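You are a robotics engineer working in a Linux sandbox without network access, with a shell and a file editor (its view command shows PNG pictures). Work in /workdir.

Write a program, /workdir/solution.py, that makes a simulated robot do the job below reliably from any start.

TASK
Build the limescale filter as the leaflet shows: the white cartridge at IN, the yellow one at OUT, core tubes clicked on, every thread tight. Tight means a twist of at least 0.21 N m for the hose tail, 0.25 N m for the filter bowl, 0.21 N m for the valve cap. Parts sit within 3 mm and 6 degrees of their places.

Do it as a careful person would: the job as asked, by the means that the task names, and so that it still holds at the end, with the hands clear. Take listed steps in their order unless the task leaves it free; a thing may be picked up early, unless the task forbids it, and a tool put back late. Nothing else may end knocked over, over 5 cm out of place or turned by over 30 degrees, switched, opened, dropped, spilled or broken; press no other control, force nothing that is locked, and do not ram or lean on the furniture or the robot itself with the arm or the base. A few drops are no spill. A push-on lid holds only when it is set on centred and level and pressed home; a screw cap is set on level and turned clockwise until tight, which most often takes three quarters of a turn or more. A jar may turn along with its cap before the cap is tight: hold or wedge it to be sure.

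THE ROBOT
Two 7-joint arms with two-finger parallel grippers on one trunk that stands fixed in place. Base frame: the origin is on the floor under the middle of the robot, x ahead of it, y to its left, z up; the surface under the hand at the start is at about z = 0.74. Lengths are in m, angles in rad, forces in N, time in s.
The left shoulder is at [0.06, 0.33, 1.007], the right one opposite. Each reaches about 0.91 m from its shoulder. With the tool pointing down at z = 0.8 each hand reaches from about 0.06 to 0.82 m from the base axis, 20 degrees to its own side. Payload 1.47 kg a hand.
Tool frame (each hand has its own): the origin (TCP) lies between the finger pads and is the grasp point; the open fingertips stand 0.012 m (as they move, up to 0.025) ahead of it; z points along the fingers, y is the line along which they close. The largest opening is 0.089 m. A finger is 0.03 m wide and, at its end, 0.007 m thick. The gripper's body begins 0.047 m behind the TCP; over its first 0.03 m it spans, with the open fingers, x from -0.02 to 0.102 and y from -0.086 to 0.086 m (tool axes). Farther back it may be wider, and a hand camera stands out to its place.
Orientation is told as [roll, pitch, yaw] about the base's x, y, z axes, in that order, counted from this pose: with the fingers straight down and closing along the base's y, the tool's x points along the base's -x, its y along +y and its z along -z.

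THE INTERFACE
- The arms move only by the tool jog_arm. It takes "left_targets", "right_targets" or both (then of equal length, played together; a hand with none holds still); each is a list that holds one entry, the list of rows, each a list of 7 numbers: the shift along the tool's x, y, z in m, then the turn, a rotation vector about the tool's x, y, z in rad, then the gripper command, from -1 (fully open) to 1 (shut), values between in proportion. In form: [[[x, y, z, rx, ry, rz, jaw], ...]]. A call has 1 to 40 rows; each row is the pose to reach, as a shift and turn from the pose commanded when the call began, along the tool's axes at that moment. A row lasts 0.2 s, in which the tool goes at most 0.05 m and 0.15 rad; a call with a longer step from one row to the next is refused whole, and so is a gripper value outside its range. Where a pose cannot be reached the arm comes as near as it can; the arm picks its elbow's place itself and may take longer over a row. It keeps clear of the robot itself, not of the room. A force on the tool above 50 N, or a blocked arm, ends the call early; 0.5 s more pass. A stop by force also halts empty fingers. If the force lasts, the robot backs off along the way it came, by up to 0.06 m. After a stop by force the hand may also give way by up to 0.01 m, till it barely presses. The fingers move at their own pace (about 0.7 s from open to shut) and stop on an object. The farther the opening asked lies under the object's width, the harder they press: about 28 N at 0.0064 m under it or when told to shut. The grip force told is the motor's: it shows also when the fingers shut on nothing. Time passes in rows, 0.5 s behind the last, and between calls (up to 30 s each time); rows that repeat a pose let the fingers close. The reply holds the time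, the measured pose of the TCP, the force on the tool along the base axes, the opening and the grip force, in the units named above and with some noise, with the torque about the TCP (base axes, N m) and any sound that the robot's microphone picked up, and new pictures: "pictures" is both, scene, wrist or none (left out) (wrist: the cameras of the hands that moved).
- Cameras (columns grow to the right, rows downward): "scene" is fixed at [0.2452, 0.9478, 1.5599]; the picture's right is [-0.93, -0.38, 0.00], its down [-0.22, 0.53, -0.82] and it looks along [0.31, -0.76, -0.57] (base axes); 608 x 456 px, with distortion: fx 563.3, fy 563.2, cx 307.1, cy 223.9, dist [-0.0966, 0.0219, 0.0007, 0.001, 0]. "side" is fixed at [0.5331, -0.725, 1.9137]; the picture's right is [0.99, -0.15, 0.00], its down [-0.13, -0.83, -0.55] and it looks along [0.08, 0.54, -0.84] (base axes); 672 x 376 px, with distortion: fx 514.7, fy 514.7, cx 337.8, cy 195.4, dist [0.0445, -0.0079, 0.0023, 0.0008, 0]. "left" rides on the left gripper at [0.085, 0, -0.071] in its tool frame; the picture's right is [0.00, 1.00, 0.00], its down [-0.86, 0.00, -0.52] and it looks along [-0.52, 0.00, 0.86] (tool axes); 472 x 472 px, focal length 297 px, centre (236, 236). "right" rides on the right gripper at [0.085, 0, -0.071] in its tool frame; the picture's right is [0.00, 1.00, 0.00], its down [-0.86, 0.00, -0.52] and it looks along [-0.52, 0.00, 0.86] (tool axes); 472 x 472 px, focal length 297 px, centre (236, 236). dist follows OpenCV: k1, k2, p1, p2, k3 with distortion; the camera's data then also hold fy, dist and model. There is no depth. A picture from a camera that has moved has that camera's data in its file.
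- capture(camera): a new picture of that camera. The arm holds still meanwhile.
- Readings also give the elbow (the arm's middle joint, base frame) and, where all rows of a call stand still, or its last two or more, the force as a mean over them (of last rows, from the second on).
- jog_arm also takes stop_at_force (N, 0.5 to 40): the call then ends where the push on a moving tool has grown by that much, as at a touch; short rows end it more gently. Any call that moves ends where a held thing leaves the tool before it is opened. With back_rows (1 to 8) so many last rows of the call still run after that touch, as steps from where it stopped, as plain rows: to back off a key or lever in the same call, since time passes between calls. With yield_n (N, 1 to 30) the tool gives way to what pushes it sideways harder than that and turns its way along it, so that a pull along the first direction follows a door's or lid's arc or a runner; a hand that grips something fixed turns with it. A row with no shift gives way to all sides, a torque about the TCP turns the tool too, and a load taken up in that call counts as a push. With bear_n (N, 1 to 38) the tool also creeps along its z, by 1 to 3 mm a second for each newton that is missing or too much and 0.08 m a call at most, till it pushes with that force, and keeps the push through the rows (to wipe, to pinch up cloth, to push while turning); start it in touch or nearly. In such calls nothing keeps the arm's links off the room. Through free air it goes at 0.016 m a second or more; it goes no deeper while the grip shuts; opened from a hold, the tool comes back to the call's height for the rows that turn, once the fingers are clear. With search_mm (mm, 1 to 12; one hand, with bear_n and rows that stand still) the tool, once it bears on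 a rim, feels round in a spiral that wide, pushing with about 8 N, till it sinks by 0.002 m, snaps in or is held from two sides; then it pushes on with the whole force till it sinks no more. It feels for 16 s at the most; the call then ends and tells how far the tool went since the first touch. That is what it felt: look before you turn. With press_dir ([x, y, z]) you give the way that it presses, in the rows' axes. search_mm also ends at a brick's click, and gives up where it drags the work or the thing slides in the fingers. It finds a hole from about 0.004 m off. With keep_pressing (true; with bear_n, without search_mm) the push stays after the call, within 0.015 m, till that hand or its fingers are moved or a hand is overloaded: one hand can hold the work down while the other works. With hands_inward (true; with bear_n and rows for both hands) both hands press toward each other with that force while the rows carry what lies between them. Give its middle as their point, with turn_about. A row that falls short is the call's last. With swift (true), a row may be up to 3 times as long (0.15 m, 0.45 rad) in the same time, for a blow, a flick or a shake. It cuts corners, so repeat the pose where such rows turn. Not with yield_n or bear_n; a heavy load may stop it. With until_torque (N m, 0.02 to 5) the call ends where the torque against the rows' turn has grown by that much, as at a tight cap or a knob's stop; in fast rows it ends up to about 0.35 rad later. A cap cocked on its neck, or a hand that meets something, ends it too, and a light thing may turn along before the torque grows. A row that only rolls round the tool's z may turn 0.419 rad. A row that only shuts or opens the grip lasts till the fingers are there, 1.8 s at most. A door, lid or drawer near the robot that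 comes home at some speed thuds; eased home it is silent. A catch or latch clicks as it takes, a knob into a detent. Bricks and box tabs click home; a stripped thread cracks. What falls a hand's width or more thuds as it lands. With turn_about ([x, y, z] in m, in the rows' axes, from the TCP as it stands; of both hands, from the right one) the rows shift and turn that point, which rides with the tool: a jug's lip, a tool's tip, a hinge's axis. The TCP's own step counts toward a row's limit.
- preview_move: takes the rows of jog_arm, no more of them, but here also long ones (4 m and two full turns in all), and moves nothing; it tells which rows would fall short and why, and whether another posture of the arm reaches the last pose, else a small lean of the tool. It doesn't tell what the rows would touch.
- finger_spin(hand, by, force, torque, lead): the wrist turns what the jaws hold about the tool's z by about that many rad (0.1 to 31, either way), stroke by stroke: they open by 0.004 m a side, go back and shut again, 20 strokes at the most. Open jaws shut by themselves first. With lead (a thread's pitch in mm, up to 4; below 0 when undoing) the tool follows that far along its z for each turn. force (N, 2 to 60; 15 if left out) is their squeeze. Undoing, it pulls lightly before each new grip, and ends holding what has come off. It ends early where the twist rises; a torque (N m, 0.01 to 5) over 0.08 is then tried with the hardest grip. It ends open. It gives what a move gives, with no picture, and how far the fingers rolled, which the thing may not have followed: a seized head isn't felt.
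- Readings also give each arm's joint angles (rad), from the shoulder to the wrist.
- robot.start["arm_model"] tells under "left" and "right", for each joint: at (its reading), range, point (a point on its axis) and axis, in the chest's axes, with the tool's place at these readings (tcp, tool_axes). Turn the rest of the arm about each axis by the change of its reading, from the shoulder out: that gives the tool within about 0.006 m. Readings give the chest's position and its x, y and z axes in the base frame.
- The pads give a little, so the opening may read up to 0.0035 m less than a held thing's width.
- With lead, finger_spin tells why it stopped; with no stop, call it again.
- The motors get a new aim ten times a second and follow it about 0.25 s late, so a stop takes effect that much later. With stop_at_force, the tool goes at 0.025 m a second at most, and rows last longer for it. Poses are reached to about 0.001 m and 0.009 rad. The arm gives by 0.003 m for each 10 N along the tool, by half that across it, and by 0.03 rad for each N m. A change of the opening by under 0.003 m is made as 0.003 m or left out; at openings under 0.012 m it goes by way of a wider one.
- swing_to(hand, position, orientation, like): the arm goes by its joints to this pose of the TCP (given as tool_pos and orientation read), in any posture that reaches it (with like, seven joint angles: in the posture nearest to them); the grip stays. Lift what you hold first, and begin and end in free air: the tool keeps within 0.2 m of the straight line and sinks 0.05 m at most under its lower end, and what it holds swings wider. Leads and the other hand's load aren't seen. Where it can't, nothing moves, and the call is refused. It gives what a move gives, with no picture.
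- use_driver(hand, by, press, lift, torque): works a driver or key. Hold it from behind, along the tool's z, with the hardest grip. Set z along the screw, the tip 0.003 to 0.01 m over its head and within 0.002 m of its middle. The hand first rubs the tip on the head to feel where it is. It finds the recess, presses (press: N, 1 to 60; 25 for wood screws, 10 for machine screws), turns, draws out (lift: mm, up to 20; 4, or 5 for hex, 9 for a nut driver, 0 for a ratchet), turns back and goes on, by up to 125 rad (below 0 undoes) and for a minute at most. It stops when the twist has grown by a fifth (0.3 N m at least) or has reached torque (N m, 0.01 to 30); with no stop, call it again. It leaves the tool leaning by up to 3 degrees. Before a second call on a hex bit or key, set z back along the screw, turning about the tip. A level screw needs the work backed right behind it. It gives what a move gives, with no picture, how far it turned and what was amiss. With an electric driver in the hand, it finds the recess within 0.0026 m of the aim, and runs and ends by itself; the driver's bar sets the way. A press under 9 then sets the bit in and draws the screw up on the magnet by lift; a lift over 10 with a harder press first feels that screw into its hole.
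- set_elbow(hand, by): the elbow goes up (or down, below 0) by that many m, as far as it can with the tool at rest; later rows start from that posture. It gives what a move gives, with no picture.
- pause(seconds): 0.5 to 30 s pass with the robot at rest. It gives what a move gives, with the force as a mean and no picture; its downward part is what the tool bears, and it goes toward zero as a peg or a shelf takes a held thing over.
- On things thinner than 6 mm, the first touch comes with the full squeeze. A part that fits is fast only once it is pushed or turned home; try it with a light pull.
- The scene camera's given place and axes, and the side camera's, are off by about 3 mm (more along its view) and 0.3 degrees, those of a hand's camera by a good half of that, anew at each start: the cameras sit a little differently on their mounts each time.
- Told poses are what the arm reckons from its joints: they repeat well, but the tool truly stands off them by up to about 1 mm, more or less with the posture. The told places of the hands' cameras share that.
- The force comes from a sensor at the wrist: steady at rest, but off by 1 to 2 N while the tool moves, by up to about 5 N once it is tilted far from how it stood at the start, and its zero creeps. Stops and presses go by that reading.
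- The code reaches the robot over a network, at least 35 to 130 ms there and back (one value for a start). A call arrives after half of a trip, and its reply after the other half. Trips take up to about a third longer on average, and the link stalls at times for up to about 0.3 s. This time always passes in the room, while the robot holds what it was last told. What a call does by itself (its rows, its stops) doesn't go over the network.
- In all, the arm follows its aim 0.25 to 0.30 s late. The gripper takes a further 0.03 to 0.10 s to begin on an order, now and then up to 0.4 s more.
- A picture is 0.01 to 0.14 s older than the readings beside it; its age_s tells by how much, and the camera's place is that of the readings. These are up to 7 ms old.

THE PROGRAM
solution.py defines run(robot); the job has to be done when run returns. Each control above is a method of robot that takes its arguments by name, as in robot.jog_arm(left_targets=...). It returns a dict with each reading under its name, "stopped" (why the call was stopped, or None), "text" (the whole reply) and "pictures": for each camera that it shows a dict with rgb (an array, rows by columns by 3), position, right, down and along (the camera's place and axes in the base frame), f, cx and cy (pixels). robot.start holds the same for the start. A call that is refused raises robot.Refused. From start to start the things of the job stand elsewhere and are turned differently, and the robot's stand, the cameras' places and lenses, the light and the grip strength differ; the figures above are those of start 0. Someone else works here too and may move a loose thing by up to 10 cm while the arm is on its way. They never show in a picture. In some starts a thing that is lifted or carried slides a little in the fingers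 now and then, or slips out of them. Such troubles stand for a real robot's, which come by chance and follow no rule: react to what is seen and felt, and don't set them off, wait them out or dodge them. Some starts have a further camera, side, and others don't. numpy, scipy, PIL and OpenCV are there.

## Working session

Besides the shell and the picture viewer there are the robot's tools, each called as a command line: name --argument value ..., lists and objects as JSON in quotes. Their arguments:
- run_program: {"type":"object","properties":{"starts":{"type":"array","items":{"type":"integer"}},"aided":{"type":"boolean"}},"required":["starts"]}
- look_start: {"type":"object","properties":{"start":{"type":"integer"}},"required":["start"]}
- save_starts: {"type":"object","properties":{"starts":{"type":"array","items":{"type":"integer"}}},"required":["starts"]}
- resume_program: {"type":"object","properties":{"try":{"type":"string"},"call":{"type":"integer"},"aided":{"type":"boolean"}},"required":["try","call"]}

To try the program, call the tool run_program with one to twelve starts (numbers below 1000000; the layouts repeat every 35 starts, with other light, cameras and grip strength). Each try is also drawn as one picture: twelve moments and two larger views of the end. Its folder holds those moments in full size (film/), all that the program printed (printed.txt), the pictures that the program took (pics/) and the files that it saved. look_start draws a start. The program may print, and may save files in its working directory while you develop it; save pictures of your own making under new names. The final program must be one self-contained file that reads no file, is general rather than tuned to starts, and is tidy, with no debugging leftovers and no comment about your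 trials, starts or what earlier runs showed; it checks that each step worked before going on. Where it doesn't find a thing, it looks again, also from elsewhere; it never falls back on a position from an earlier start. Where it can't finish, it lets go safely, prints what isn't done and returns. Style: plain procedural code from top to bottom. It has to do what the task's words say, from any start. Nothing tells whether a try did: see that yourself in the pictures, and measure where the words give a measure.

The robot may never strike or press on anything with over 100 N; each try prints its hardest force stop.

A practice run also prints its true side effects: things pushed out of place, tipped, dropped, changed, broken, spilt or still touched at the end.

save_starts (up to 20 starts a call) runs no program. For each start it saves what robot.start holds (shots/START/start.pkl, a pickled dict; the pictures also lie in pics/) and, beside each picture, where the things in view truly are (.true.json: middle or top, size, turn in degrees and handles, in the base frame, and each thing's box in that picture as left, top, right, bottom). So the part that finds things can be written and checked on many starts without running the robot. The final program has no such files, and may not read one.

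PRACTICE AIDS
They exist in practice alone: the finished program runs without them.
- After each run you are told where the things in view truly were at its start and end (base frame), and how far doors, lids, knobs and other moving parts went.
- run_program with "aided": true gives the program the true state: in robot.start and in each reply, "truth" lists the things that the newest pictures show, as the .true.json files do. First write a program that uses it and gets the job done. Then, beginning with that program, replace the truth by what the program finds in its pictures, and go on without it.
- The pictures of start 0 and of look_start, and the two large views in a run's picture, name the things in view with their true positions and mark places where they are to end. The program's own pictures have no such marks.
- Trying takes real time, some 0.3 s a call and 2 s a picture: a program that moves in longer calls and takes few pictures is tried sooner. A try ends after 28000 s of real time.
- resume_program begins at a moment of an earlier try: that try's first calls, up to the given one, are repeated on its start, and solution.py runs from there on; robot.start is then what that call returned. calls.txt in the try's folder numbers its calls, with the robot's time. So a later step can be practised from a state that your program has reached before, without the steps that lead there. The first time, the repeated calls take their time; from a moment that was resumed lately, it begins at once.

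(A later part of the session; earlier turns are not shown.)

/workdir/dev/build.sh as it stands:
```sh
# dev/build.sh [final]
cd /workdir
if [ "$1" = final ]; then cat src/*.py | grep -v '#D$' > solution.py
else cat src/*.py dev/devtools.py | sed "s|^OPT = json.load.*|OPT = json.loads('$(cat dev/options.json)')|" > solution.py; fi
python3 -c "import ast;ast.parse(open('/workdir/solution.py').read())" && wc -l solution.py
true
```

```bash
cd /workdir; cat src/e_look.py | sed -n 1,168p
```

```text
# ---------------------------------------------------------------- knowing where things are


def sweep(amount):
    """Pictures of the whole table by both hands at once, wound by about that much; no sweep is quite like the last."""
    views, offset = [], 0.03 * (now.sweeps % 3)
    now.sweeps += 1
    for x, y in (0.45, 0.125), (0.45, 0.365), (0.68, 0.365), (0.66, 0.125):
        for hand in SIDE:
            limber_up(hand)
        goals = {hand: wound(hand, [x - offset, 0.05 + SIDE[hand] * y, 1.0], amount + 12 * offset) for hand in SIDE}
        follow({hand: way(hand, pose(hand), goals[hand]) for hand in SIDE})
        views += [look(hand) for hand in SIDE]
    return views


def views_around(hand, place, height):
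    """Pictures of the place from three sides."""
    offset = place[:2] - shoulder(hand)[:2]
    spot = np.append(shoulder(hand)[:2] + offset * min(1, 0.675 / np.linalg.norm(offset)), height)
    views = []
    for amount in (0.4, 1.9, 3.4)[::1 if reading(hand, 'joint angles')[6] < -1 else -1]:
        if reachable(hand, [wound(hand, spot, amount)]):
            travel(hand, wound(hand, spot, amount))
            views.append(look(hand))
    return views


def nearest_hand(place):
    return min(SIDE, key=lambda hand: np.linalg.norm(place[:2] - shoulder(hand)[:2]))


def find_head():
    """Finds the head and fits each hand's camera on it; returns the pictures taken."""
    now.opening = dict.fromkeys(SIDE, WIDEST)
    views = sweep(LOOKING_OUT)
    head = search_head(views)
    if head is None:
        raise Trouble('the head is not in view')
    for hand in SIDE:
        views += views_around(hand, head, 0.93 if not now.fitted else 0.96)
        hide(views, solids_of(seated(*step, head) for step in now.fitted if step[0] != 'gasket'))
        head, share = fit_mount(head, [view for view in views if view.hand == hand])
        log('mount', hand, head.round(4), round(share, 2), (now.mount_error[hand] * 1000).round(1), 'sag', mm(now.sag))  #D
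        if share < 0.4:
            raise Trouble('the head is not where it seemed to be')
    now.head, now.head_known = head, True
    return views


def missing_kinds():
    """The parts that are neither fitted, nor held, nor known to stand anywhere."""
    kinds = [kind for kind, socket in STEPS if (kind, socket) not in now.fitted]
    for part in now.loose + [held for held in now.held.values() if held]:
        kinds.remove(part.kind)
    return kinds


def confirm(part, fallen):
    """Corrects the part's pose from close pictures; tells whether they show it."""
    views = views_around(nearest_hand(part.middle), part.middle, 0.95)
    hide(views, surroundings(part))
    guesses = [resting_pose(part.kind, part.middle, views, 16)]
    if fallen:
        hide(views, look_alikes(part.kind) + surroundings(part)[len(head_solids(now.head)):])
        guesses.append(fallen_pose(part.kind, part.middle, views))
    seen, merit = max(((seen, merit - doubt(seen)) for seen, merit in guesses), key=lambda guess: guess[1])
    log('   confirm', describe(part), '->', describe(seen), round(merit, 2), len(views))  #D
    if merit > 0.7:
        part.middle, part.axis = seen.middle, seen.axis
    return merit > 0.7


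def add_parts(views, least, fallen):
    """Adds the missing parts that the pictures show; a doubtful one is first looked at from close by."""
    refuted = []
    for _ in range(4):
        known = now.loose + now.phantoms + refuted + [seated(*step) for step in now.fitted]
        found = search_parts(missing_kinds(), views, known, least, fallen)
        now.loose += found
        log('found', ' '.join(describe(part) for part in found), 'missing', missing_kinds())  #D
        doubted = [part for part in found if not part.sure and not confirm(part, fallen)]
        now.loose = [part for part in now.loose if not any(part is other for other in doubted)]
        refuted += doubted
        if not doubted:
            return


def drop_moved(views):
    """Forgets the parts that the pictures no longer show in their places."""
    for part in now.loose:
        hide(views, look_alikes(part.kind) + surroundings(part)[len(head_solids(now.head)):])
        near = views_of(part, views, 3)
        seen, merit = sharpen(part, near)
        if len(near) > 1 and (merit < 0.6 or np.linalg.norm(seen.middle - part.middle) > 0.004):
            log('   moved', describe(part), describe(seen), round(merit, 2), len(near))  #D
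            now.loose = [other for other in now.loose if other is not part]


def survey():
    """Finds the head, the parts and the free table."""
    now.loose, now.first_views = [], []
    views = find_head()
    map_ground(views[:8], [])
    add_parts(views, least=0.55, fallen=False)
    map_ground(views[:8], surroundings())
    hide(views, surroundings())
    now.first_views = [] if missing_kinds() else views


def find_missing():
    """Looks for lost parts: around the place where one was last seen, then all over the table."""
    views, place, now.lost_at = [], now.lost_at, None
    if missing_kinds() and place is not None:
        views = views_around(nearest_hand(place), place, 0.97)
        drop_moved(views)
        add_parts(views, least=0.75, fallen=True)
    for amount, least in (LOOKING_OUT, 0.75), (LOOKING_BACK, 0.55):
        if missing_kinds():
            views += sweep(amount)
            drop_moved(views)
            add_parts(views, least, fallen=True)
    if missing_kinds():
        now.first_views = []


def lose(part):
    """Marks the part as one that has to be looked for."""
    now.loose = [other for other in now.loose if other is not part]
    now.lost_at = part.middle


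def forget(part, why):
    lose(part)
    raise Trouble(f'the {part.kind} {why}')


def check_neighbours(view, place, but=None):
    """Makes sure that the parts near the place still are where they were."""
    for part in now.loose:
        if part is not but and np.linalg.norm((part.middle - place)[:2]) < 0.13:
            hide([view], surroundings(part))
            value, share = likeness(scan([part], [view], 6)[0], [view])
            log('   near', part.kind, round(value, 2), round(share, 2)) if value < 0.35 and share > 0.5 else None  #D
            if share > 0.7 and value < 0.12:
                forget(part, 'has been moved')
    hide([view], [])


def see_again(part, view):
    """Corrects the part's pose from a close picture; tells whether it has hardly changed."""
    distance = np.linalg.norm(part.middle - view.eye)
    others = surroundings(part)[2:]
    hide([view], [solid for solid in others if np.linalg.norm(solid.mean(axis=0) - view.eye) < distance])
    if likeness(part, [view])[1] < 0.2:
        log('   hidden', describe(part))  #D
        return True
    starts = [new_part(part.kind, part.middle + [x, y, 0], part.axis) for x, y in 0.004 * spokes(6)]
    seen, merit = max((sharpen(start, [view]) for start in [part, scan([part], [view], 10)[0], *starts]),
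                      key=lambda guess: guess[1])
    log('   again', describe(part), '->', describe(seen), round(merit, 2)); overlay(view, [part, seen])  #D
    if merit < 0.45:
        forget(part, 'is not where it was')
    same = np.linalg.norm(seen.middle - part.middle) < 0.005 and seen.axis @ part.axis > 0.985
    part.middle, part.axis = seen.middle, seen.axis
    return same
```

```bash
cd /workdir; grep -n "real" dev/devtools.py | head; echo '{"troubles":20,"real":14000}' > dev/options.json; sh dev/build.sh; nproc; df -h /workdir | tail -1
```

```text
48:            if r.get('clock', 0) > OPT.get('until', 1e9) or time.time() - DEV.t0 > OPT.get('real', 1e9): raise Stop()
126:    log('END real %.0f' % (time.time() - DEV.t0))
2187 solution.py
2
/dev/vda        252G  4.9G   77G   6% /
```

run_program --starts '[280,286,289,294,295,296,298,299,300,305,306,309]'

```text
start 280: the program ran to its end; ended at 1344 s after 623 calls; force stops 0; side effects: none; picture: runs/032_start280/film.png
truly, at the start (base frame, m): filter head middle [0.701, -0.018, 0.772], turned -90.0 degrees; mesh strainer middle [0.552, 0.112, 0.758], turned 85.0 degrees; bowl gasket middle [0.69, 0.282, 0.757], turned -90.0 degrees; string cartridge middle [0.65, -0.245, 0.779], turned 117.0 degrees; centring ring middle [0.605, 0.282, 0.753], turned -90.0 degrees; mesh strainer middle [0.478, 0.018, 0.751], turned 45.0 degrees; bowl gasket middle [0.69, -0.318, 0.757], turned -90.0 degrees; crystal cartridge middle [0.68, 0.192, 0.779], turned -90.0 degrees; centring ring middle [0.537, -0.334, 0.753], turned -35.0 degrees; bypass valve middle [0.581, 0.103, 0.759], turned -35.0 degrees; hose tail middle [0.444, -0.035, 0.756], turned 83.0 degrees; core tube middle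 [0.605, 0.197, 0.784], turned -90.0 degrees; filter bowl middle [0.765, 0.217, 0.786], turned -90.0 degrees; hose tail middle [0.554, -0.146, 0.763], turned 91.0 degrees; core tube middle [0.605, -0.233, 0.784], turned -90.0 degrees; filter bowl middle [0.771, -0.293, 0.774], turned -97.0 degrees
truly, at the end (base frame, m): filter head middle [0.682, -0.012, 0.772], turned -90.0 degrees; mesh strainer middle [0.684, 0.106, 0.792], turned 66.0 degrees; bowl gasket middle [0.685, 0.04, 0.783], turned -145.0 degrees; string cartridge middle [0.686, 0.04, 0.813], turned -18.0 degrees; centring ring middle [0.686, 0.04, 0.851], turned -91.0 degrees; mesh strainer middle [0.687, -0.131, 0.792], turned 15.0 degrees; bowl gasket middle [0.686, -0.064, 0.783], turned -27.0 degrees; crystal cartridge middle [0.686, -0.064, 0.813], turned 139.0 degrees; centring ring middle [0.686, -0.065, 0.851], turned -5.0 degrees; bypass valve middle [0.656, -0.012, 0.793], turned -61.0 degrees; hose tail middle [0.685, 0.106, 0.806], turned 132.0 degrees; core tube middle [0.685, 0.04, 0.819], turned -81.0 degrees; filter bowl middle [0.685, 0.04, 0.824], turned -9.0 degrees; hose tail middle [0.686, -0.13, 0.806], turned -155.0 degrees; core tube middle [0.686, -0.064, 0.819], turned -77.0 degrees; filter bowl middle [0.686, -0.064, 0.824], turned 102.0 degrees
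Trouble: the tail is not where it was.
Trouble: the part slipped out of the fingers.
Trouble: the right hand did not get where it was sent.
The filter is built.

start 286: the program ran to its end; ended at 1341 s after 650 calls; force stops 0; side effects: none; picture: runs/032_start286/film.png
truly, at the start (base frame, m): filter head middle [0.651, 0.132, 0.772], turned -90.0 degrees; mesh strainer middle [0.416, 0.052, 0.751], turned -44.0 degrees; bowl gasket middle [0.64, 0.432, 0.757], turned -90.0 degrees; string cartridge middle [0.63, -0.078, 0.779], turned -90.0 degrees; centring ring middle [0.483, 0.406, 0.753], turned 0.0 degrees; mesh strainer middle [0.517, 0.023, 0.758], turned 92.0 degrees; bowl gasket middle [0.64, -0.168, 0.757], turned -90.0 degrees; crystal cartridge middle [0.645, 0.327, 0.779], turned -137.0 degrees; centring ring middle [0.506, -0.217, 0.753], turned 92.0 degrees; bypass valve middle [0.494, 0.121, 0.759], turned -109.0 degrees; hose tail middle [0.45, 0.124, 0.756], turned 79.0 degrees; core tube middle [0.555, 0.347, 0.784], turned -90.0 degrees; filter bowl middle [0.715, 0.367, 0.786], turned -90.0 degrees; hose tail middle [0.514, -0.094, 0.763], turned -57.0 degrees; core tube middle [0.555, -0.083, 0.784], turned -90.0 degrees; filter bowl middle [0.719, -0.118, 0.774], turned -169.0 degrees
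truly, at the end (base frame, m): filter head middle [0.653, 0.133, 0.772], turned -90.0 degrees; mesh strainer middle [0.657, 0.251, 0.792], turned -9.0 degrees; bowl gasket middle [0.657, 0.185, 0.783], turned -60.0 degrees; string cartridge middle [0.657, 0.185, 0.813], turned -68.0 degrees; centring ring middle [0.657, 0.185, 0.851], turned -38.0 degrees; mesh strainer middle [0.657, 0.015, 0.792], turned 102.0 degrees; bowl gasket middle [0.656, 0.081, 0.783], turned 89.0 degrees; crystal cartridge middle [0.657, 0.082, 0.813], turned -153.0 degrees; centring ring middle [0.657, 0.082, 0.851], turned 124.0 degrees; bypass valve middle [0.627, 0.133, 0.793], turned -81.0 degrees; hose tail middle [0.657, 0.015, 0.806], turned -136.0 degrees; core tube middle [0.657, 0.185, 0.819], turned -110.0 degrees; filter bowl middle [0.657, 0.185, 0.824], turned -108.0 degrees; hose tail middle [0.657, 0.251, 0.806], turned 30.0 degrees; core tube middle [0.657, 0.081, 0.819], turned -66.0 degrees; filter bowl middle [0.657, 0.081, 0.824], turned 136.0 degrees
Trouble: the part slipped out of the fingers.
Trouble: the part slipped out of the fingers.
The filter is built.

start 289: the program ran to its end; ended at 812 s after 415 calls; force stops 0; side effects: none; picture: runs/032_start289/film.png
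truly, at the start (base frame, m): filter head middle [0.651, 0.032, 0.772], turned -90.0 degrees; mesh strainer middle [0.528, 0.133, 0.758], turned 127.0 degrees; bowl gasket middle [0.64, 0.332, 0.757], turned -90.0 degrees; string cartridge middle [0.63, -0.178, 0.779], turned -90.0 degrees; centring ring middle [0.506, 0.334, 0.753], turned 167.0 degrees; mesh strainer middle [0.415, 0.036, 0.751], turned 80.0 degrees; bowl gasket middle [0.64, -0.268, 0.757], turned -90.0 degrees; crystal cartridge middle [0.649, 0.242, 0.779], turned -3.0 degrees; centring ring middle [0.55, -0.382, 0.746], turned -36.0 degrees; bypass valve middle [0.434, 0.158, 0.752], turned -1.0 degrees; hose tail middle [0.475, -0.014, 0.756], turned 17.0 degrees; core tube middle [0.555, 0.247, 0.784], turned -90.0 degrees; filter bowl middle [0.726, 0.255, 0.774], turned -77.0 degrees; hose tail middle [0.507, -0.169, 0.763], turned 42.0 degrees; core tube middle [0.555, -0.183, 0.784], turned -90.0 degrees; filter bowl middle [0.688, -0.196, 0.774], turned -94.0 degrees
truly, at the end (base frame, m): filter head middle [0.652, 0.032, 0.772], turned -90.0 degrees; mesh strainer middle [0.657, 0.15, 0.792], turned 120.0 degrees; bowl gasket middle [0.641, 0.332, 0.757], turned -90.0 degrees; string cartridge middle [0.63, -0.178, 0.779], turned -90.0 degrees; centring ring middle [0.507, 0.334, 0.753], turned 167.0 degrees; mesh strainer middle [0.656, -0.086, 0.792], turned 63.0 degrees; bowl gasket middle [0.64, -0.268, 0.757], turned -90.0 degrees; crystal cartridge middle [0.65, 0.242, 0.779], turned -3.0 degrees; centring ring middle [0.55, -0.382, 0.746], turned -36.0 degrees; bypass valve middle [0.626, 0.031, 0.793], turned -12.0 degrees; hose tail middle [0.656, 0.15, 0.806],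 turned 37.0 degrees; core tube middle [0.556, 0.247, 0.784], turned -90.0 degrees; filter bowl middle [0.408, 0.241, 0.779], turned -68.0 degrees; hose tail middle [0.509, -0.17, 0.763], turned -47.0 degrees; core tube middle [0.557, -0.183, 0.784], turned -92.0 degrees; filter bowl middle [0.408, -0.251, 0.779], turned -68.0 degrees
Trouble: the tail was met too early.
Trouble: the tail was met too early.
Trouble: the tail was met too early.
Trouble: the tail was met too early.
Trouble: the tail was met too early.
Trouble: the tail was met too early.
Trouble: the tail was met too early.
Trouble: the tail was met too early.
Stopped: the same step went wrong again and again.
Not done: tail at the OUT port, gasket at the IN neck, gasket at the OUT neck, tube at the IN neck, tube at the OUT neck, white cartridge at the IN neck, yellow cartridge at the OUT neck, ring at the IN neck, ring at the OUT neck, bowl at the IN neck, bowl at the OUT neck.

start 294: the program ran to its end; ended at 1285 s after 613 calls; force stops 0; side effects: none; picture: runs/032_start294/film.png
truly, at the start (base frame, m): filter head middle [0.651, 0.082, 0.772], turned -90.0 degrees; mesh strainer middle [0.44, 0.219, 0.751], turned 131.0 degrees; bowl gasket middle [0.64, 0.382, 0.757], turned -90.0 degrees; string cartridge middle [0.625, -0.147, 0.779], turned -179.0 degrees; centring ring middle [0.441, 0.375, 0.746], turned -166.0 degrees; mesh strainer middle [0.522, 0.187, 0.758], turned -145.0 degrees; bowl gasket middle [0.64, -0.218, 0.757], turned -90.0 degrees; crystal cartridge middle [0.641, 0.269, 0.779], turned 30.0 degrees; centring ring middle [0.519, -0.245, 0.753], turned 164.0 degrees; bypass valve middle [0.53, -0.029, 0.759], turned 96.0 degrees; hose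 tail middle [0.419, 0.033, 0.756], turned 4.0 degrees; core tube middle [0.555, 0.297, 0.784], turned -90.0 degrees; filter bowl middle [0.715, 0.317, 0.786], turned -90.0 degrees; hose tail middle [0.724, -0.233, 0.763], turned 4.0 degrees; core tube middle [0.555, -0.133, 0.784], turned -90.0 degrees; filter bowl middle [0.725, -0.145, 0.774], turned 140.0 degrees
truly, at the end (base frame, m): filter head middle [0.649, 0.082, 0.772], turned -91.0 degrees; mesh strainer middle [0.656, 0.2, 0.792], turned 109.0 degrees; bowl gasket middle [0.654, 0.133, 0.783], turned -65.0 degrees; string cartridge middle [0.654, 0.134, 0.813], turned 164.0 degrees; centring ring middle [0.654, 0.133, 0.851], turned 173.0 degrees; mesh strainer middle [0.651, -0.037, 0.792], turned 165.0 degrees; bowl gasket middle [0.652, 0.03, 0.783], turned -8.0 degrees; crystal cartridge middle [0.652, 0.03, 0.813], turned 10.0 degrees; centring ring middle [0.652, 0.03, 0.851], turned 177.0 degrees; bypass valve middle [0.623, 0.082, 0.793], turned 92.0 degrees; hose tail middle [0.655, 0.199, 0.806], turned 39.0 degrees; core tube middle [0.654, 0.133, 0.819], turned -104.0 degrees; filter bowl middle [0.654, 0.133, 0.824], turned -116.0 degrees; hose tail middle [0.651, -0.036, 0.806], turned -39.0 degrees; core tube middle [0.652, 0.029, 0.819], turned -107.0 degrees; filter bowl middle [0.652, 0.029, 0.824], turned 103.0 degrees
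Trouble: the bowl does not keep its place.
Trouble: the cap does not keep its place.
The filter is built.

start 295: the program ran to its end; ended at 1346 s after 623 calls; force stops 0; side effects: none; picture: runs/032_start295/film.png
truly, at the start (base frame, m): filter head middle [0.701, 0.082, 0.772], turned -90.0 degrees; mesh strainer middle [0.591, 0.108, 0.758], turned 97.0 degrees; bowl gasket middle [0.69, 0.382, 0.757], turned -90.0 degrees; string cartridge middle [0.781, -0.17, 0.779], turned 180.0 degrees; centring ring middle [0.578, 0.375, 0.753], turned -2.0 degrees; mesh strainer middle [0.545, 0.171, 0.758], turned -92.0 degrees; bowl gasket middle [0.69, -0.218, 0.757], turned -90.0 degrees; crystal cartridge middle [0.68, 0.292, 0.779], turned -90.0 degrees; centring ring middle [0.617, -0.29, 0.75], turned 39.0 degrees; bypass valve middle [0.461, 0.08, 0.752], turned -8.0 degrees; hose tail middle [0.543, 0.095, 0.763], turned -135.0 degrees; core tube middle [0.605, 0.297, 0.784], turned -90.0 degrees; filter bowl middle [0.765, 0.317, 0.786], turned -90.0 degrees; hose tail middle [0.764, -0.26, 0.763], turned -1.0 degrees; core tube middle [0.605, -0.133, 0.784], turned -90.0 degrees; filter bowl middle [0.544, -0.128, 0.774], turned -87.0 degrees
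truly, at the end (base frame, m): filter head middle [0.678, 0.089, 0.772], turned -93.0 degrees; mesh strainer middle [0.675, -0.029, 0.792], turned 67.0 degrees; bowl gasket middle [0.685, 0.141, 0.783], turned -143.0 degrees; string cartridge middle [0.685, 0.141, 0.813], turned 175.0 degrees; centring ring middle [0.685, 0.141, 0.851], turned -17.0 degrees; mesh strainer middle [0.689, 0.207, 0.792], turned -114.0 degrees; bowl gasket middle [0.678, 0.037, 0.783], turned 145.0 degrees; crystal cartridge middle [0.679, 0.037, 0.813], turned -97.0 degrees; centring ring middle [0.679, 0.037, 0.851], turned 75.0 degrees; bypass valve middle [0.652, 0.091, 0.793], turned -22.0 degrees; hose tail middle [0.688, 0.207, 0.806], turned 49.0 degrees; core tube middle [0.685, 0.141, 0.819], turned -89.0 degrees; filter bowl middle [0.685, 0.141, 0.824], turned -171.0 degrees; hose tail middle [0.675, -0.029, 0.806], turned 26.0 degrees; core tube middle [0.679, 0.037, 0.819], turned -79.0 degrees; filter bowl middle [0.679, 0.037, 0.824], turned -34.0 degrees
Trouble: the part slipped out of the fingers.
The filter is built.

start 296: the program ran to its end; ended at 1326 s after 601 calls; force stops 0; side effects: none; picture: runs/032_start296/film.png
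truly, at the start (base frame, m): filter head middle [0.651, -0.018, 0.772], turned -90.0 degrees; mesh strainer middle [0.425, 0.04, 0.751], turned -65.0 degrees; bowl gasket middle [0.64, 0.282, 0.757], turned -90.0 degrees; string cartridge middle [0.702, -0.249, 0.779], turned 66.0 degrees; centring ring middle [0.502, 0.26, 0.753], turned 53.0 degrees; mesh strainer middle [0.466, 0.014, 0.748], turned 91.0 degrees; bowl gasket middle [0.64, -0.318, 0.757], turned -90.0 degrees; crystal cartridge middle [0.63, 0.192, 0.779], turned -90.0 degrees; centring ring middle [0.424, -0.31, 0.746], turned -23.0 degrees; bypass valve middle [0.442, -0.101, 0.752], turned -175.0 degrees; hose tail middle [0.429, 0.121, 0.756], turned 1.0 degrees; core tube middle [0.555, 0.197, 0.784], turned -90.0 degrees; filter bowl middle [0.715, 0.217, 0.786], turned -90.0 degrees; hose tail middle [0.497, -0.2, 0.762], turned -89.0 degrees; core tube middle [0.555, -0.233, 0.784], turned -90.0 degrees; filter bowl middle [0.763, -0.332, 0.772], turned 79.0 degrees
truly, at the end (base frame, m): filter head middle [0.652, -0.018, 0.772], turned -91.0 degrees; bowl gasket middle [0.657, 0.035, 0.783], turned -143.0 degrees; string cartridge middle [0.656, 0.034, 0.813], turned 84.0 degrees; centring ring middle [0.657, 0.034, 0.851], turned 140.0 degrees; bowl gasket middle [0.656, -0.069, 0.783], turned -126.0 degrees; crystal cartridge middle [0.656, -0.07, 0.813], turned -41.0 degrees; centring ring middle [0.656, -0.07, 0.851], turned 49.0 degrees; hose tail middle [0.657, 0.1, 0.806], turned 39.0 degrees; core tube middle [0.657, 0.034, 0.819], turned -100.0 degrees; filter bowl middle [0.657, 0.034, 0.824], turned -125.0 degrees; hose tail middle [0.655, -0.136, 0.806], turned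 87.0 degrees; core tube middle [0.656, -0.07, 0.819], turned -72.0 degrees; filter bowl middle [0.656, -0.07, 0.824], turned -150.0 degrees; valve cap middle [0.626, -0.017, 0.795], turned 133.0 degrees; orange t-shirt middle [0.683, 0.484, 0.778], its own corners (two of the hem, then the upper outer ends) [[0.623, 0.479, 0.745], [0.667, 0.482, 0.745], [0.715, 0.383, 0.745], [0.638, 0.559, 0.747]], the middle of its top edge [0.771, 0.473, 0.745], 21% lying open; white laundry tray middle [0.68, 0.475, 0.762], turned -90.0 degrees
Trouble: the tail was met too early.
Trouble: the right hand did not get where it was sent.
The filter is built.

start 298: the program ran to its end; ended at 1479 s after 690 calls; force stops 0; side effects: none; picture: runs/032_start298/film.png
truly, at the start (base frame, m): filter head middle [0.651, 0.082, 0.772], turned -90.0 degrees; mesh strainer middle [0.416, 0.143, 0.751], turned 112.0 degrees; bowl gasket middle [0.64, 0.382, 0.757], turned -90.0 degrees; string cartridge middle [0.64, -0.13, 0.779], turned -104.0 degrees; centring ring middle [0.469, 0.362, 0.75], turned -5.0 degrees; mesh strainer middle [0.424, 0.029, 0.751], turned 1.0 degrees; bowl gasket middle [0.64, -0.218, 0.757], turned -90.0 degrees; crystal cartridge middle [0.604, 0.299, 0.779], turned 36.0 degrees; centring ring middle [0.496, -0.253, 0.753], turned 161.0 degrees; bypass valve middle [0.432, 0.203, 0.752], turned -112.0 degrees; hose tail middle [0.42, 0.081, 0.756], turned 101.0 degrees; core tube middle [0.555, 0.297, 0.784], turned -90.0 degrees; filter bowl middle [0.715, 0.317, 0.786], turned -90.0 degrees; hose tail middle [0.445, -0.063, 0.755], turned -120.0 degrees; core tube middle [0.555, -0.133, 0.784], turned -90.0 degrees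; filter bowl middle [0.742, -0.12, 0.774], turned 60.0 degrees
truly, at the end (base frame, m): filter head middle [0.654, 0.082, 0.772], turned -90.0 degrees; mesh strainer middle [0.658, 0.199, 0.792], turned 137.0 degrees; bowl gasket middle [0.658, 0.134, 0.783], turned -145.0 degrees; string cartridge middle [0.657, 0.134, 0.813], turned 172.0 degrees; centring ring middle [0.658, 0.134, 0.851], turned -156.0 degrees; mesh strainer middle [0.657, -0.036, 0.792], turned 13.0 degrees; bowl gasket middle [0.658, 0.03, 0.783], turned -7.0 degrees; crystal cartridge middle [0.658, 0.03, 0.813], turned 11.0 degrees; centring ring middle [0.658, 0.03, 0.851], turned 134.0 degrees; bypass valve middle [0.627, 0.082, 0.793], turned -126.0 degrees; hose tail middle [0.657, -0.036, 0.806], turned 146.0 degrees; core tube middle [0.658, 0.134, 0.819], turned -106.0 degrees; filter bowl middle [0.658, 0.134, 0.824], turned -64.0 degrees; hose tail middle [0.658, 0.2, 0.806], turned 33.0 degrees; core tube middle [0.657, 0.03, 0.819], turned -81.0 degrees; filter bowl middle [0.657, 0.03, 0.824], turned 12.0 degrees
Trouble: the bowl does not go on at the IN neck.
Trouble: the bowl was not held as it seemed.
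Trouble: the part slipped out of the fingers.
The filter is built.

start 299: the program ran to its end; ended at 1407 s after 771 calls; force stops 0; side effects: none; picture: runs/032_start299/film.png
truly, at the start (base frame, m): filter head middle [0.651, 0.132, 0.772], turned -90.0 degrees; mesh strainer middle [0.504, 0.185, 0.758], turned 127.0 degrees; bowl gasket middle [0.64, 0.432, 0.757], turned -90.0 degrees; string cartridge middle [0.63, -0.078, 0.779], turned -90.0 degrees; centring ring middle [0.417, 0.433, 0.746], turned 139.0 degrees; mesh strainer middle [0.459, 0.075, 0.751], turned 91.0 degrees; bowl gasket middle [0.64, -0.168, 0.757], turned -90.0 degrees; crystal cartridge middle [0.63, 0.342, 0.779], turned -90.0 degrees; centring ring middle [0.569, -0.232, 0.752], turned 115.0 degrees; bypass valve middle [0.475, 0.277, 0.752], turned -110.0 degrees; hose tail middle [0.4, 0.101, 0.756], turned 72.0 degrees; core tube middle [0.555, 0.347, 0.784], turned -90.0 degrees; filter bowl middle [0.715, 0.367, 0.786], turned -90.0 degrees; hose tail middle [0.508, -0.076, 0.763], turned -72.0 degrees; core tube middle [0.555, -0.083, 0.784], turned -90.0 degrees; filter bowl middle [0.753, -0.081, 0.772], turned 133.0 degrees
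truly, at the end (base frame, m): filter head middle [0.428, 0.003, 0.77], turned 21.0 degrees; mesh strainer middle [0.316, -0.035, 0.787], turned -83.0 degrees; bowl gasket middle [0.378, -0.012, 0.779], turned -43.0 degrees; string cartridge middle [0.376, -0.012, 0.809], turned 33.0 degrees; centring ring middle [0.375, -0.012, 0.847], turned -142.0 degrees; mesh strainer middle [0.535, 0.048, 0.794], turned -164.0 degrees; bowl gasket middle [0.475, 0.025, 0.783], turned 16.0 degrees; crystal cartridge middle [0.473, 0.024, 0.812], turned -6.0 degrees; centring ring middle [0.472, 0.025, 0.85], turned -156.0 degrees; hose tail middle [0.315, -0.035, 0.801], turned -111.0 degrees; core tube middle [0.376, -0.012, 0.815], turned 10.0 degrees; filter bowl middle [0.376, -0.012, 0.828], turned -170.0 degrees; hose tail middle [0.536, 0.048, 0.808], turned 9.0 degrees; core tube middle [0.473, 0.025, 0.818], turned -4.0 degrees; filter bowl middle [0.391, -0.132, 0.779], turned 125.0 degrees; valve cap middle [0.436, -0.022, 0.793], turned 62.0 degrees
Trouble: the part slipped out of the fingers.
Trouble: the tail is not where it was.
Trouble: the part slipped out of the fingers.
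Trouble: the tube does not keep its place.
Trouble: the tube could not be stood up.
Trouble: the left hand did not get where it was sent.
Trouble: the left hand did not get where it was sent.
Trouble: the left hand did not get where it was sent.
Trouble: the left hand did not get where it was sent.
Trouble: the left hand did not get where it was sent.
Trouble: the left hand did not get where it was sent.
Trouble: the left hand did not get where it was sent.
Trouble: the left hand did not get where it was sent.
Stopped: the same step went wrong again and again.
Trouble: the left hand did not get where it was sent.
Trouble: the part slipped out of the fingers.
Not done: bowl at the IN neck, bowl at the OUT neck.

start 300: the program ran to its end; ended at 1197 s after 526 calls; force stops 0; side effects: none; picture: runs/032_start300/film.png
truly, at the start (base frame, m): filter head middle [0.651, 0.082, 0.772], turned -90.0 degrees; mesh strainer middle [0.54, 0.093, 0.758], turned 54.0 degrees; bowl gasket middle [0.64, 0.382, 0.757], turned -90.0 degrees; string cartridge middle [0.63, -0.128, 0.779], turned -90.0 degrees; centring ring middle [0.476, 0.36, 0.751], turned -49.0 degrees; mesh strainer middle [0.433, 0.144, 0.751], turned 86.0 degrees; bowl gasket middle [0.64, -0.218, 0.757], turned -90.0 degrees; crystal cartridge middle [0.606, 0.283, 0.779], turned -45.0 degrees; centring ring middle [0.439, -0.216, 0.746], turned -53.0 degrees; bypass valve middle [0.453, -0.003, 0.752], turned 64.0 degrees; hose tail middle [0.508, 0.216, 0.763], turned 40.0 degrees; core tube middle [0.555, 0.297, 0.784], turned -90.0 degrees; filter bowl middle [0.715, 0.317, 0.786], turned -90.0 degrees; hose tail middle [0.509, -0.089, 0.763], turned 139.0 degrees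; core tube middle [0.555, -0.133, 0.784], turned -90.0 degrees; filter bowl middle [0.753, -0.226, 0.774], turned -102.0 degrees
truly, at the end (base frame, m): filter head middle [0.651, 0.083, 0.772], turned -90.0 degrees; mesh strainer middle [0.655, -0.036, 0.792], turned 46.0 degrees; bowl gasket middle [0.655, 0.134, 0.783], turned -67.0 degrees; string cartridge middle [0.654, 0.135, 0.813], turned 112.0 degrees; centring ring middle [0.654, 0.135, 0.851], turned -76.0 degrees; mesh strainer middle [0.655, 0.201, 0.792], turned 69.0 degrees; bowl gasket middle [0.655, 0.031, 0.783], turned -36.0 degrees; crystal cartridge middle [0.654, 0.031, 0.813], turned -56.0 degrees; centring ring middle [0.655, 0.031, 0.851], turned -20.0 degrees; bypass valve middle [0.625, 0.082, 0.793], turned 125.0 degrees; hose tail middle [0.654, 0.201, 0.806], turned -97.0 degrees; core tube middle [0.654, 0.135, 0.819], turned -108.0 degrees; filter bowl middle [0.654, 0.135, 0.824], turned -105.0 degrees; hose tail middle [0.655, -0.035, 0.806], turned 100.0 degrees; core tube middle [0.655, 0.031, 0.819], turned -80.0 degrees; filter bowl middle [0.655, 0.031, 0.824], turned 124.0 degrees
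Trouble: the bowl was met too early.
The filter is built.

start 305: the program ran to its end; ended at 1243 s after 598 calls; force stops 0; side effects: none; picture: runs/032_start305/film.png
truly, at the start (base frame, m): filter head middle [0.727, 0.183, 0.772], turned -78.0 degrees; mesh strainer middle [0.497, 0.173, 0.751], turned -84.0 degrees; bowl gasket middle [0.69, 0.482, 0.757], turned -90.0 degrees; string cartridge middle [0.68, -0.028, 0.779], turned -90.0 degrees; centring ring middle [0.606, 0.507, 0.753], turned -31.0 degrees; mesh strainer middle [0.546, 0.14, 0.758], turned 117.0 degrees; bowl gasket middle [0.69, -0.118, 0.757], turned -90.0 degrees; crystal cartridge middle [0.653, 0.395, 0.779], turned 103.0 degrees; centring ring middle [0.471, -0.127, 0.746], turned 2.0 degrees; bypass valve middle [0.5, 0.206, 0.752], turned -146.0 degrees; hose tail middle [0.589, 0.154, 0.763], turned -87.0 degrees; core tube middle [0.605, 0.397, 0.784], turned -90.0 degrees; filter bowl middle [0.774, 0.405, 0.774], turned -105.0 degrees; hose tail middle [0.528, -0.038, 0.756], turned -31.0 degrees; core tube middle [0.605, -0.033, 0.784], turned -90.0 degrees; filter bowl middle [0.771, -0.093, 0.774], turned -135.0 degrees
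truly, at the end (base frame, m): filter head middle [0.692, 0.191, 0.772], turned -83.0 degrees; bowl gasket middle [0.691, 0.242, 0.783], turned -64.0 degrees; string cartridge middle [0.69, 0.243, 0.813], turned -75.0 degrees; centring ring middle [0.69, 0.243, 0.851], turned -46.0 degrees; mesh strainer middle [0.71, 0.074, 0.792], turned 90.0 degrees; bowl gasket middle [0.702, 0.139, 0.783], turned -176.0 degrees; crystal cartridge middle [0.703, 0.14, 0.813], turned 91.0 degrees; centring ring middle [0.702, 0.14, 0.851], turned 52.0 degrees; hose tail middle [0.682, 0.308, 0.806], turned 42.0 degrees; core tube middle [0.69, 0.243, 0.818], turned -107.0 degrees; filter bowl middle [0.69, 0.243, 0.824], turned -84.0 degrees; hose tail middle [0.71, 0.074, 0.806], turned 140.0 degrees; core tube middle [0.702, 0.14, 0.818], turned -58.0 degrees; filter bowl middle [0.702, 0.14, 0.824], turned -44.0 degrees; valve cap middle [0.666, 0.188, 0.795], turned 42.0 degrees; orange t-shirt middle [0.733, 0.684, 0.778], its own corners (two of the hem, then the upper outer ends) [[0.674, 0.678, 0.745], [0.717, 0.681, 0.745], [0.765, 0.583, 0.745], [0.688, 0.758, 0.747]], the middle of its top edge [0.821, 0.673, 0.745], 21% lying open
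Trouble: the part slipped out of the fingers.
The filter is built.

start 306: the program ran to its end; ended at 1136 s after 529 calls; force stops 0; side effects: none; picture: runs/032_start306/film.png
truly, at the start (base frame, m): filter head middle [0.651, 0.082, 0.772], turned -90.0 degrees; mesh strainer middle [0.397, 0.126, 0.751], turned -105.0 degrees; bowl gasket middle [0.64, 0.382, 0.757], turned -90.0 degrees; string cartridge middle [0.613, -0.127, 0.779], turned 125.0 degrees; centring ring middle [0.508, 0.367, 0.753], turned 16.0 degrees; mesh strainer middle [0.384, 0.075, 0.751], turned -9.0 degrees; bowl gasket middle [0.64, -0.218, 0.757], turned -90.0 degrees; crystal cartridge middle [0.63, 0.292, 0.779], turned -90.0 degrees; centring ring middle [0.523, -0.269, 0.753], turned 94.0 degrees; bypass valve middle [0.476, 0.139, 0.752], turned -61.0 degrees; hose tail middle [0.54, 0.222, 0.771], turned -90.0 degrees; core tube middle [0.555, 0.297, 0.784], turned -90.0 degrees; filter bowl middle [0.715, 0.317, 0.786], turned -90.0 degrees; hose tail middle [0.443, -0.099, 0.755], turned -87.0 degrees; core tube middle [0.555, -0.133, 0.784], turned -90.0 degrees; filter bowl middle [0.746, -0.213, 0.773], turned -67.0 degrees
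truly, at the end (base frame, m): filter head middle [0.651, 0.082, 0.772], turned -89.0 degrees; mesh strainer middle [0.654, 0.2, 0.792], turned -77.0 degrees; bowl gasket middle [0.654, 0.134, 0.783], turned -143.0 degrees; string cartridge middle [0.655, 0.134, 0.813], turned -18.0 degrees; centring ring middle [0.654, 0.134, 0.851], turned -4.0 degrees; mesh strainer middle [0.657, -0.036, 0.792], turned -44.0 degrees; bowl gasket middle [0.656, 0.03, 0.783], turned 29.0 degrees; crystal cartridge middle [0.656, 0.03, 0.813], turned -104.0 degrees; centring ring middle [0.656, 0.03, 0.851], turned 135.0 degrees; bypass valve middle [0.625, 0.082, 0.793], turned -97.0 degrees; hose tail middle [0.654, 0.2, 0.806], turned -95.0 degrees; core tube middle [0.654, 0.134, 0.819], turned -98.0 degrees; filter bowl middle [0.654, 0.134, 0.824], turned -110.0 degrees; hose tail middle [0.656, -0.036, 0.806], turned 164.0 degrees; core tube middle [0.656, 0.03, 0.819], turned -79.0 degrees; filter bowl middle [0.656, 0.03, 0.824], turned -109.0 degrees
The filter is built.

start 309: the program ran to its end; ended at 1507 s after 740 calls; force stops 0; side effects: none; picture: runs/032_start309/film.png
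truly, at the start (base frame, m): filter head middle [0.651, 0.082, 0.772], turned -90.0 degrees; mesh strainer middle [0.428, 0.124, 0.751], turned -31.0 degrees; bowl gasket middle [0.64, 0.382, 0.757], turned -90.0 degrees; string cartridge middle [0.612, -0.126, 0.779], turned 25.0 degrees; centring ring middle [0.537, 0.355, 0.753], turned -117.0 degrees; mesh strainer middle [0.42, 0.069, 0.751], turned 35.0 degrees; bowl gasket middle [0.64, -0.218, 0.757], turned -90.0 degrees; crystal cartridge middle [0.63, 0.292, 0.779], turned -90.0 degrees; centring ring middle [0.567, -0.289, 0.751], turned -168.0 degrees; bypass valve middle [0.497, 0.174, 0.759], turned -78.0 degrees; hose tail middle [0.537, 0.198, 0.763], turned 135.0 degrees; core tube middle [0.555, 0.297, 0.784], turned -90.0 degrees; filter bowl middle [0.691, 0.297, 0.774], turned 89.0 degrees; hose tail middle [0.494, -0.099, 0.763], turned -86.0 degrees; core tube middle [0.555, -0.133, 0.784], turned -90.0 degrees; filter bowl middle [0.728, -0.198, 0.774], turned -133.0 degrees
truly, at the end (base frame, m): filter head middle [0.648, 0.082, 0.772], turned -91.0 degrees; mesh strainer middle [0.654, 0.2, 0.792], turned -19.0 degrees; bowl gasket middle [0.653, 0.135, 0.783], turned -139.0 degrees; string cartridge middle [0.653, 0.134, 0.813], turned 114.0 degrees; centring ring middle [0.652, 0.133, 0.851], turned -132.0 degrees; mesh strainer middle [0.65, -0.036, 0.792], turned 51.0 degrees; bowl gasket middle [0.65, 0.03, 0.783], turned -120.0 degrees; crystal cartridge middle [0.65, 0.03, 0.813], turned -113.0 degrees; centring ring middle [0.65, 0.03, 0.851], turned 122.0 degrees; bypass valve middle [0.622, 0.083, 0.793], turned -96.0 degrees; hose tail middle [0.654, 0.2, 0.806],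 turned 4.0 degrees; core tube middle [0.653, 0.134, 0.819], turned -105.0 degrees; filter bowl middle [0.653, 0.134, 0.824], turned 25.0 degrees; hose tail middle [0.649, -0.036, 0.806], turned -118.0 degrees; core tube middle [0.651, 0.03, 0.819], turned -60.0 degrees; filter bowl middle [0.651, 0.03, 0.824], turned 132.0 degrees
Trouble: the left hand did not get where it was sent.
Trouble: the left hand did not get where it was sent.
Trouble: the tail has been moved.
Trouble: the tube is not where it was.
The filter is built.
```

```bash
cd /workdir; d=runs/032_start299; grep -n "===== fit bowl IN neck" $d/log.txt | head -1; awk '/===== fit bowl IN neck/{f=1} f' $d/log.txt | cut -c1-230 | head -90
```

```text
297:[692 1269s r2739] ===== fit bowl IN neck
[692 1269s r2739] ===== fit bowl IN neck
[693 1269s r2740] grip bow(714.0,365.7,786.2 m1.03) left merit 3.00 [714.  365.8 814. ] [ 1.7 -0.  -0. ] [ 0.   0.  27.8] [-0. -0. -1.]
[695 1272s r2746]    again bow(714.0,365.7,786.2 m1.03) -> bow(714.3,366.7,786.1) 1.15
[699 1281s r2760]    closed 0.0515 [-0.   0.1 -0.4]
[703 1285s r2771]    slide [-0.4  1.1  0.6] [-0.004 -0.005 -1.   ] [1.26 0.93 0.87 0.67 0.56]
[703 1285s r2771]    head 0.85 [ 0.3 -3.4  0. ] [-0.  -0.1  0. ] yaw 4.7168
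[707 1289s r2779]    nudge [-0.  -3.7 -8.6] [-0.1 -0.3  0.5] [-0.2 -0.2  0.2] [-0.2 -0.2  0.2] [-0.  -0.2 -0.6]
[708 1290s r2783]    lower gate 0.857 [-0.  -0.2 -4.1] [ -0.3  -0.7 -52.5] True [ 0.6  0.6 -0.1] [-0.14  0.11  0.01]
[709 1292s r2788]    pushed  [ -0.3  -0.  -37.2] [0.6 1.  0. ]
[710 1292s r2841]    NOTE the left tool went since the first touch: [-0.0005, 0.0027, -0.0025] | stopped in row 2 (left hand): it sank and bears again, or is held from two sides; the commanded pose is now the measured one
[710 1303s r2841]    search the left tool went since the first touch: [-0.0005, 0.0027, -0.0025] | [ 0.1 -2.8  9.8] [1.4 1.4 1.5]
[713 1306s r2857]    head 0.77 [-1.1  0.5  0. ] [-0.  0.  0.] yaw 4.7210
[714 1307s r2864] TROUBLE the left hand did not get where it was sent
[716 1309s r2880] put [408.    4.  807.8] [ 0.39 -0.    0.  ]
[717 1313s r2913] TROUBLE the left hand did not get where it was sent
[720 1317s r2952]    swing left [ 0.01  0.02  0.75  2.02 -0.01  1.1  -1.98] [ 0.72  0.25  0.04  1.61 -0.01  1.28 -2.14] 
[721 1318s r2958]    swing right [-0.18  0.26 -0.2   1.61  0.06  1.28 -2.18] [-0.34  0.25 -0.01  1.61  0.    1.28 -2.14] 
[722 1318s r2961] put [408.    4.  807.8] [ 0.39 -0.    0.  ]
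[723 1321s r2981] TROUBLE the left hand did not get where it was sent
[726 1327s r3022]    swing left [ 0.68  0.03  0.08  2.    0.    1.12 -1.99] [ 0.68  0.26  0.09  1.6  -0.02  1.29 -2.12] 
[727 1328s r3028]    swing right [-0.34  0.25 -0.02  1.61  0.    1.28 -2.14] [-0.34  0.25 -0.02  1.61  0.    1.28 -2.14] 
[728 1328s r3034] put [408.    4.  807.8] [ 0.39 -0.    0.  ]
[729 1330s r3054] TROUBLE the left hand did not get where it was sent
[732 1335s r3088]    swing left [ 0.72  0.02  0.04  2.02 -0.01  1.1  -2.  ] [ 0.7   0.26  0.05  1.6  -0.02  1.29 -2.13] 
[733 1336s r3091]    swing right [-0.34  0.25 -0.02  1.61  0.    1.28 -2.14] [-0.34  0.26 -0.02  1.61  0.    1.28 -2.14] 
[734 1336s r3095] put [408.    4.  807.8] [ 0.39 -0.    0.  ]
[735 1338s r3111] TROUBLE the left hand did not get where it was sent
[738 1344s r3156]    swing left [ 0.67  0.02  0.09  2.01  0.    1.1  -2.  ] [ 0.67  0.26  0.1   1.6  -0.03  1.29 -2.12] 
[739 1345s r3161]    swing right [-0.34  0.26 -0.02  1.61  0.    1.28 -2.14] [-0.34  0.26 -0.02  1.61  0.    1.28 -2.14] 
[740 1345s r3168] put [408.    4.  807.8] [ 0.39 -0.    0.  ]
[741 1348s r3188] TROUBLE the left hand did not get where it was sent
[744 1355s r3239]    swing left [ 0.71  0.02  0.04  2.01  0.    1.1  -2.  ] [ 0.7   0.26  0.06  1.61 -0.02  1.29 -2.13] 
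[745 1355s r3244]    swing right [-0.34  0.26 -0.02  1.61  0.01  1.28 -2.15] [-0.34  0.25 -0.02  1.61  0.01  1.28 -2.15] 
[746 1355s r3250] put [408.    4.  807.8] [ 0.39 -0.    0.  ]
[747 1358s r3269] TROUBLE the left hand did not get where it was sent
[750 1364s r3309]    swing left [ 0.66  0.03  0.09  2.01  0.    1.11 -2.  ] [ 0.66  0.26  0.1   1.6  -0.03  1.29 -2.12] 
[751 1365s r3313]    swing right [-0.34  0.26 -0.02  1.61  0.01  1.28 -2.15] [-0.34  0.26 -0.02  1.61  0.01  1.28 -2.15] 
[752 1365s r3319] put [408.    4.  807.8] [ 0.39 -0.    0.  ]
[753 1368s r3338] TROUBLE the left hand did not get where it was sent
[755 1369s r3350] put [408.    4.  807.8] [ 0.39 -0.    0.  ]
[759 1377s r3405]    swing left [ 0.7   0.02  0.05  2.02  0.    1.09 -2.  ] [ 0.7   0.25  0.06  1.61 -0.01  1.28 -2.13] 
[760 1378s r3410]    swing right [-0.34  0.25 -0.02  1.61  0.01  1.28 -2.15] [-0.34  0.25 -0.02  1.61  0.01  1.28 -2.15] 
[761 1378s r3417] put [408.    4.  807.8] [ 0.39 -0.    0.  ]
[762 1378s r3442]    NOTE stopped in row 7 (left hand): the held thing left the tool; the commanded pose is now the measured one
[769 1404s r3482]    swing left [ 1.02 -0.6  -1.4   2.03 -0.61  1.28 -2.91] [-0.62  0.25 -0.    1.62  0.    1.27 -2.14] 
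[770 1405s r3483]    swing right [-0.34  0.25 -0.02  1.61  0.01  1.28 -2.15] [-0.34  0.25 -0.02  1.61  0.01  1.28 -2.15] 
[771 1407s r3485] END real 3485
```

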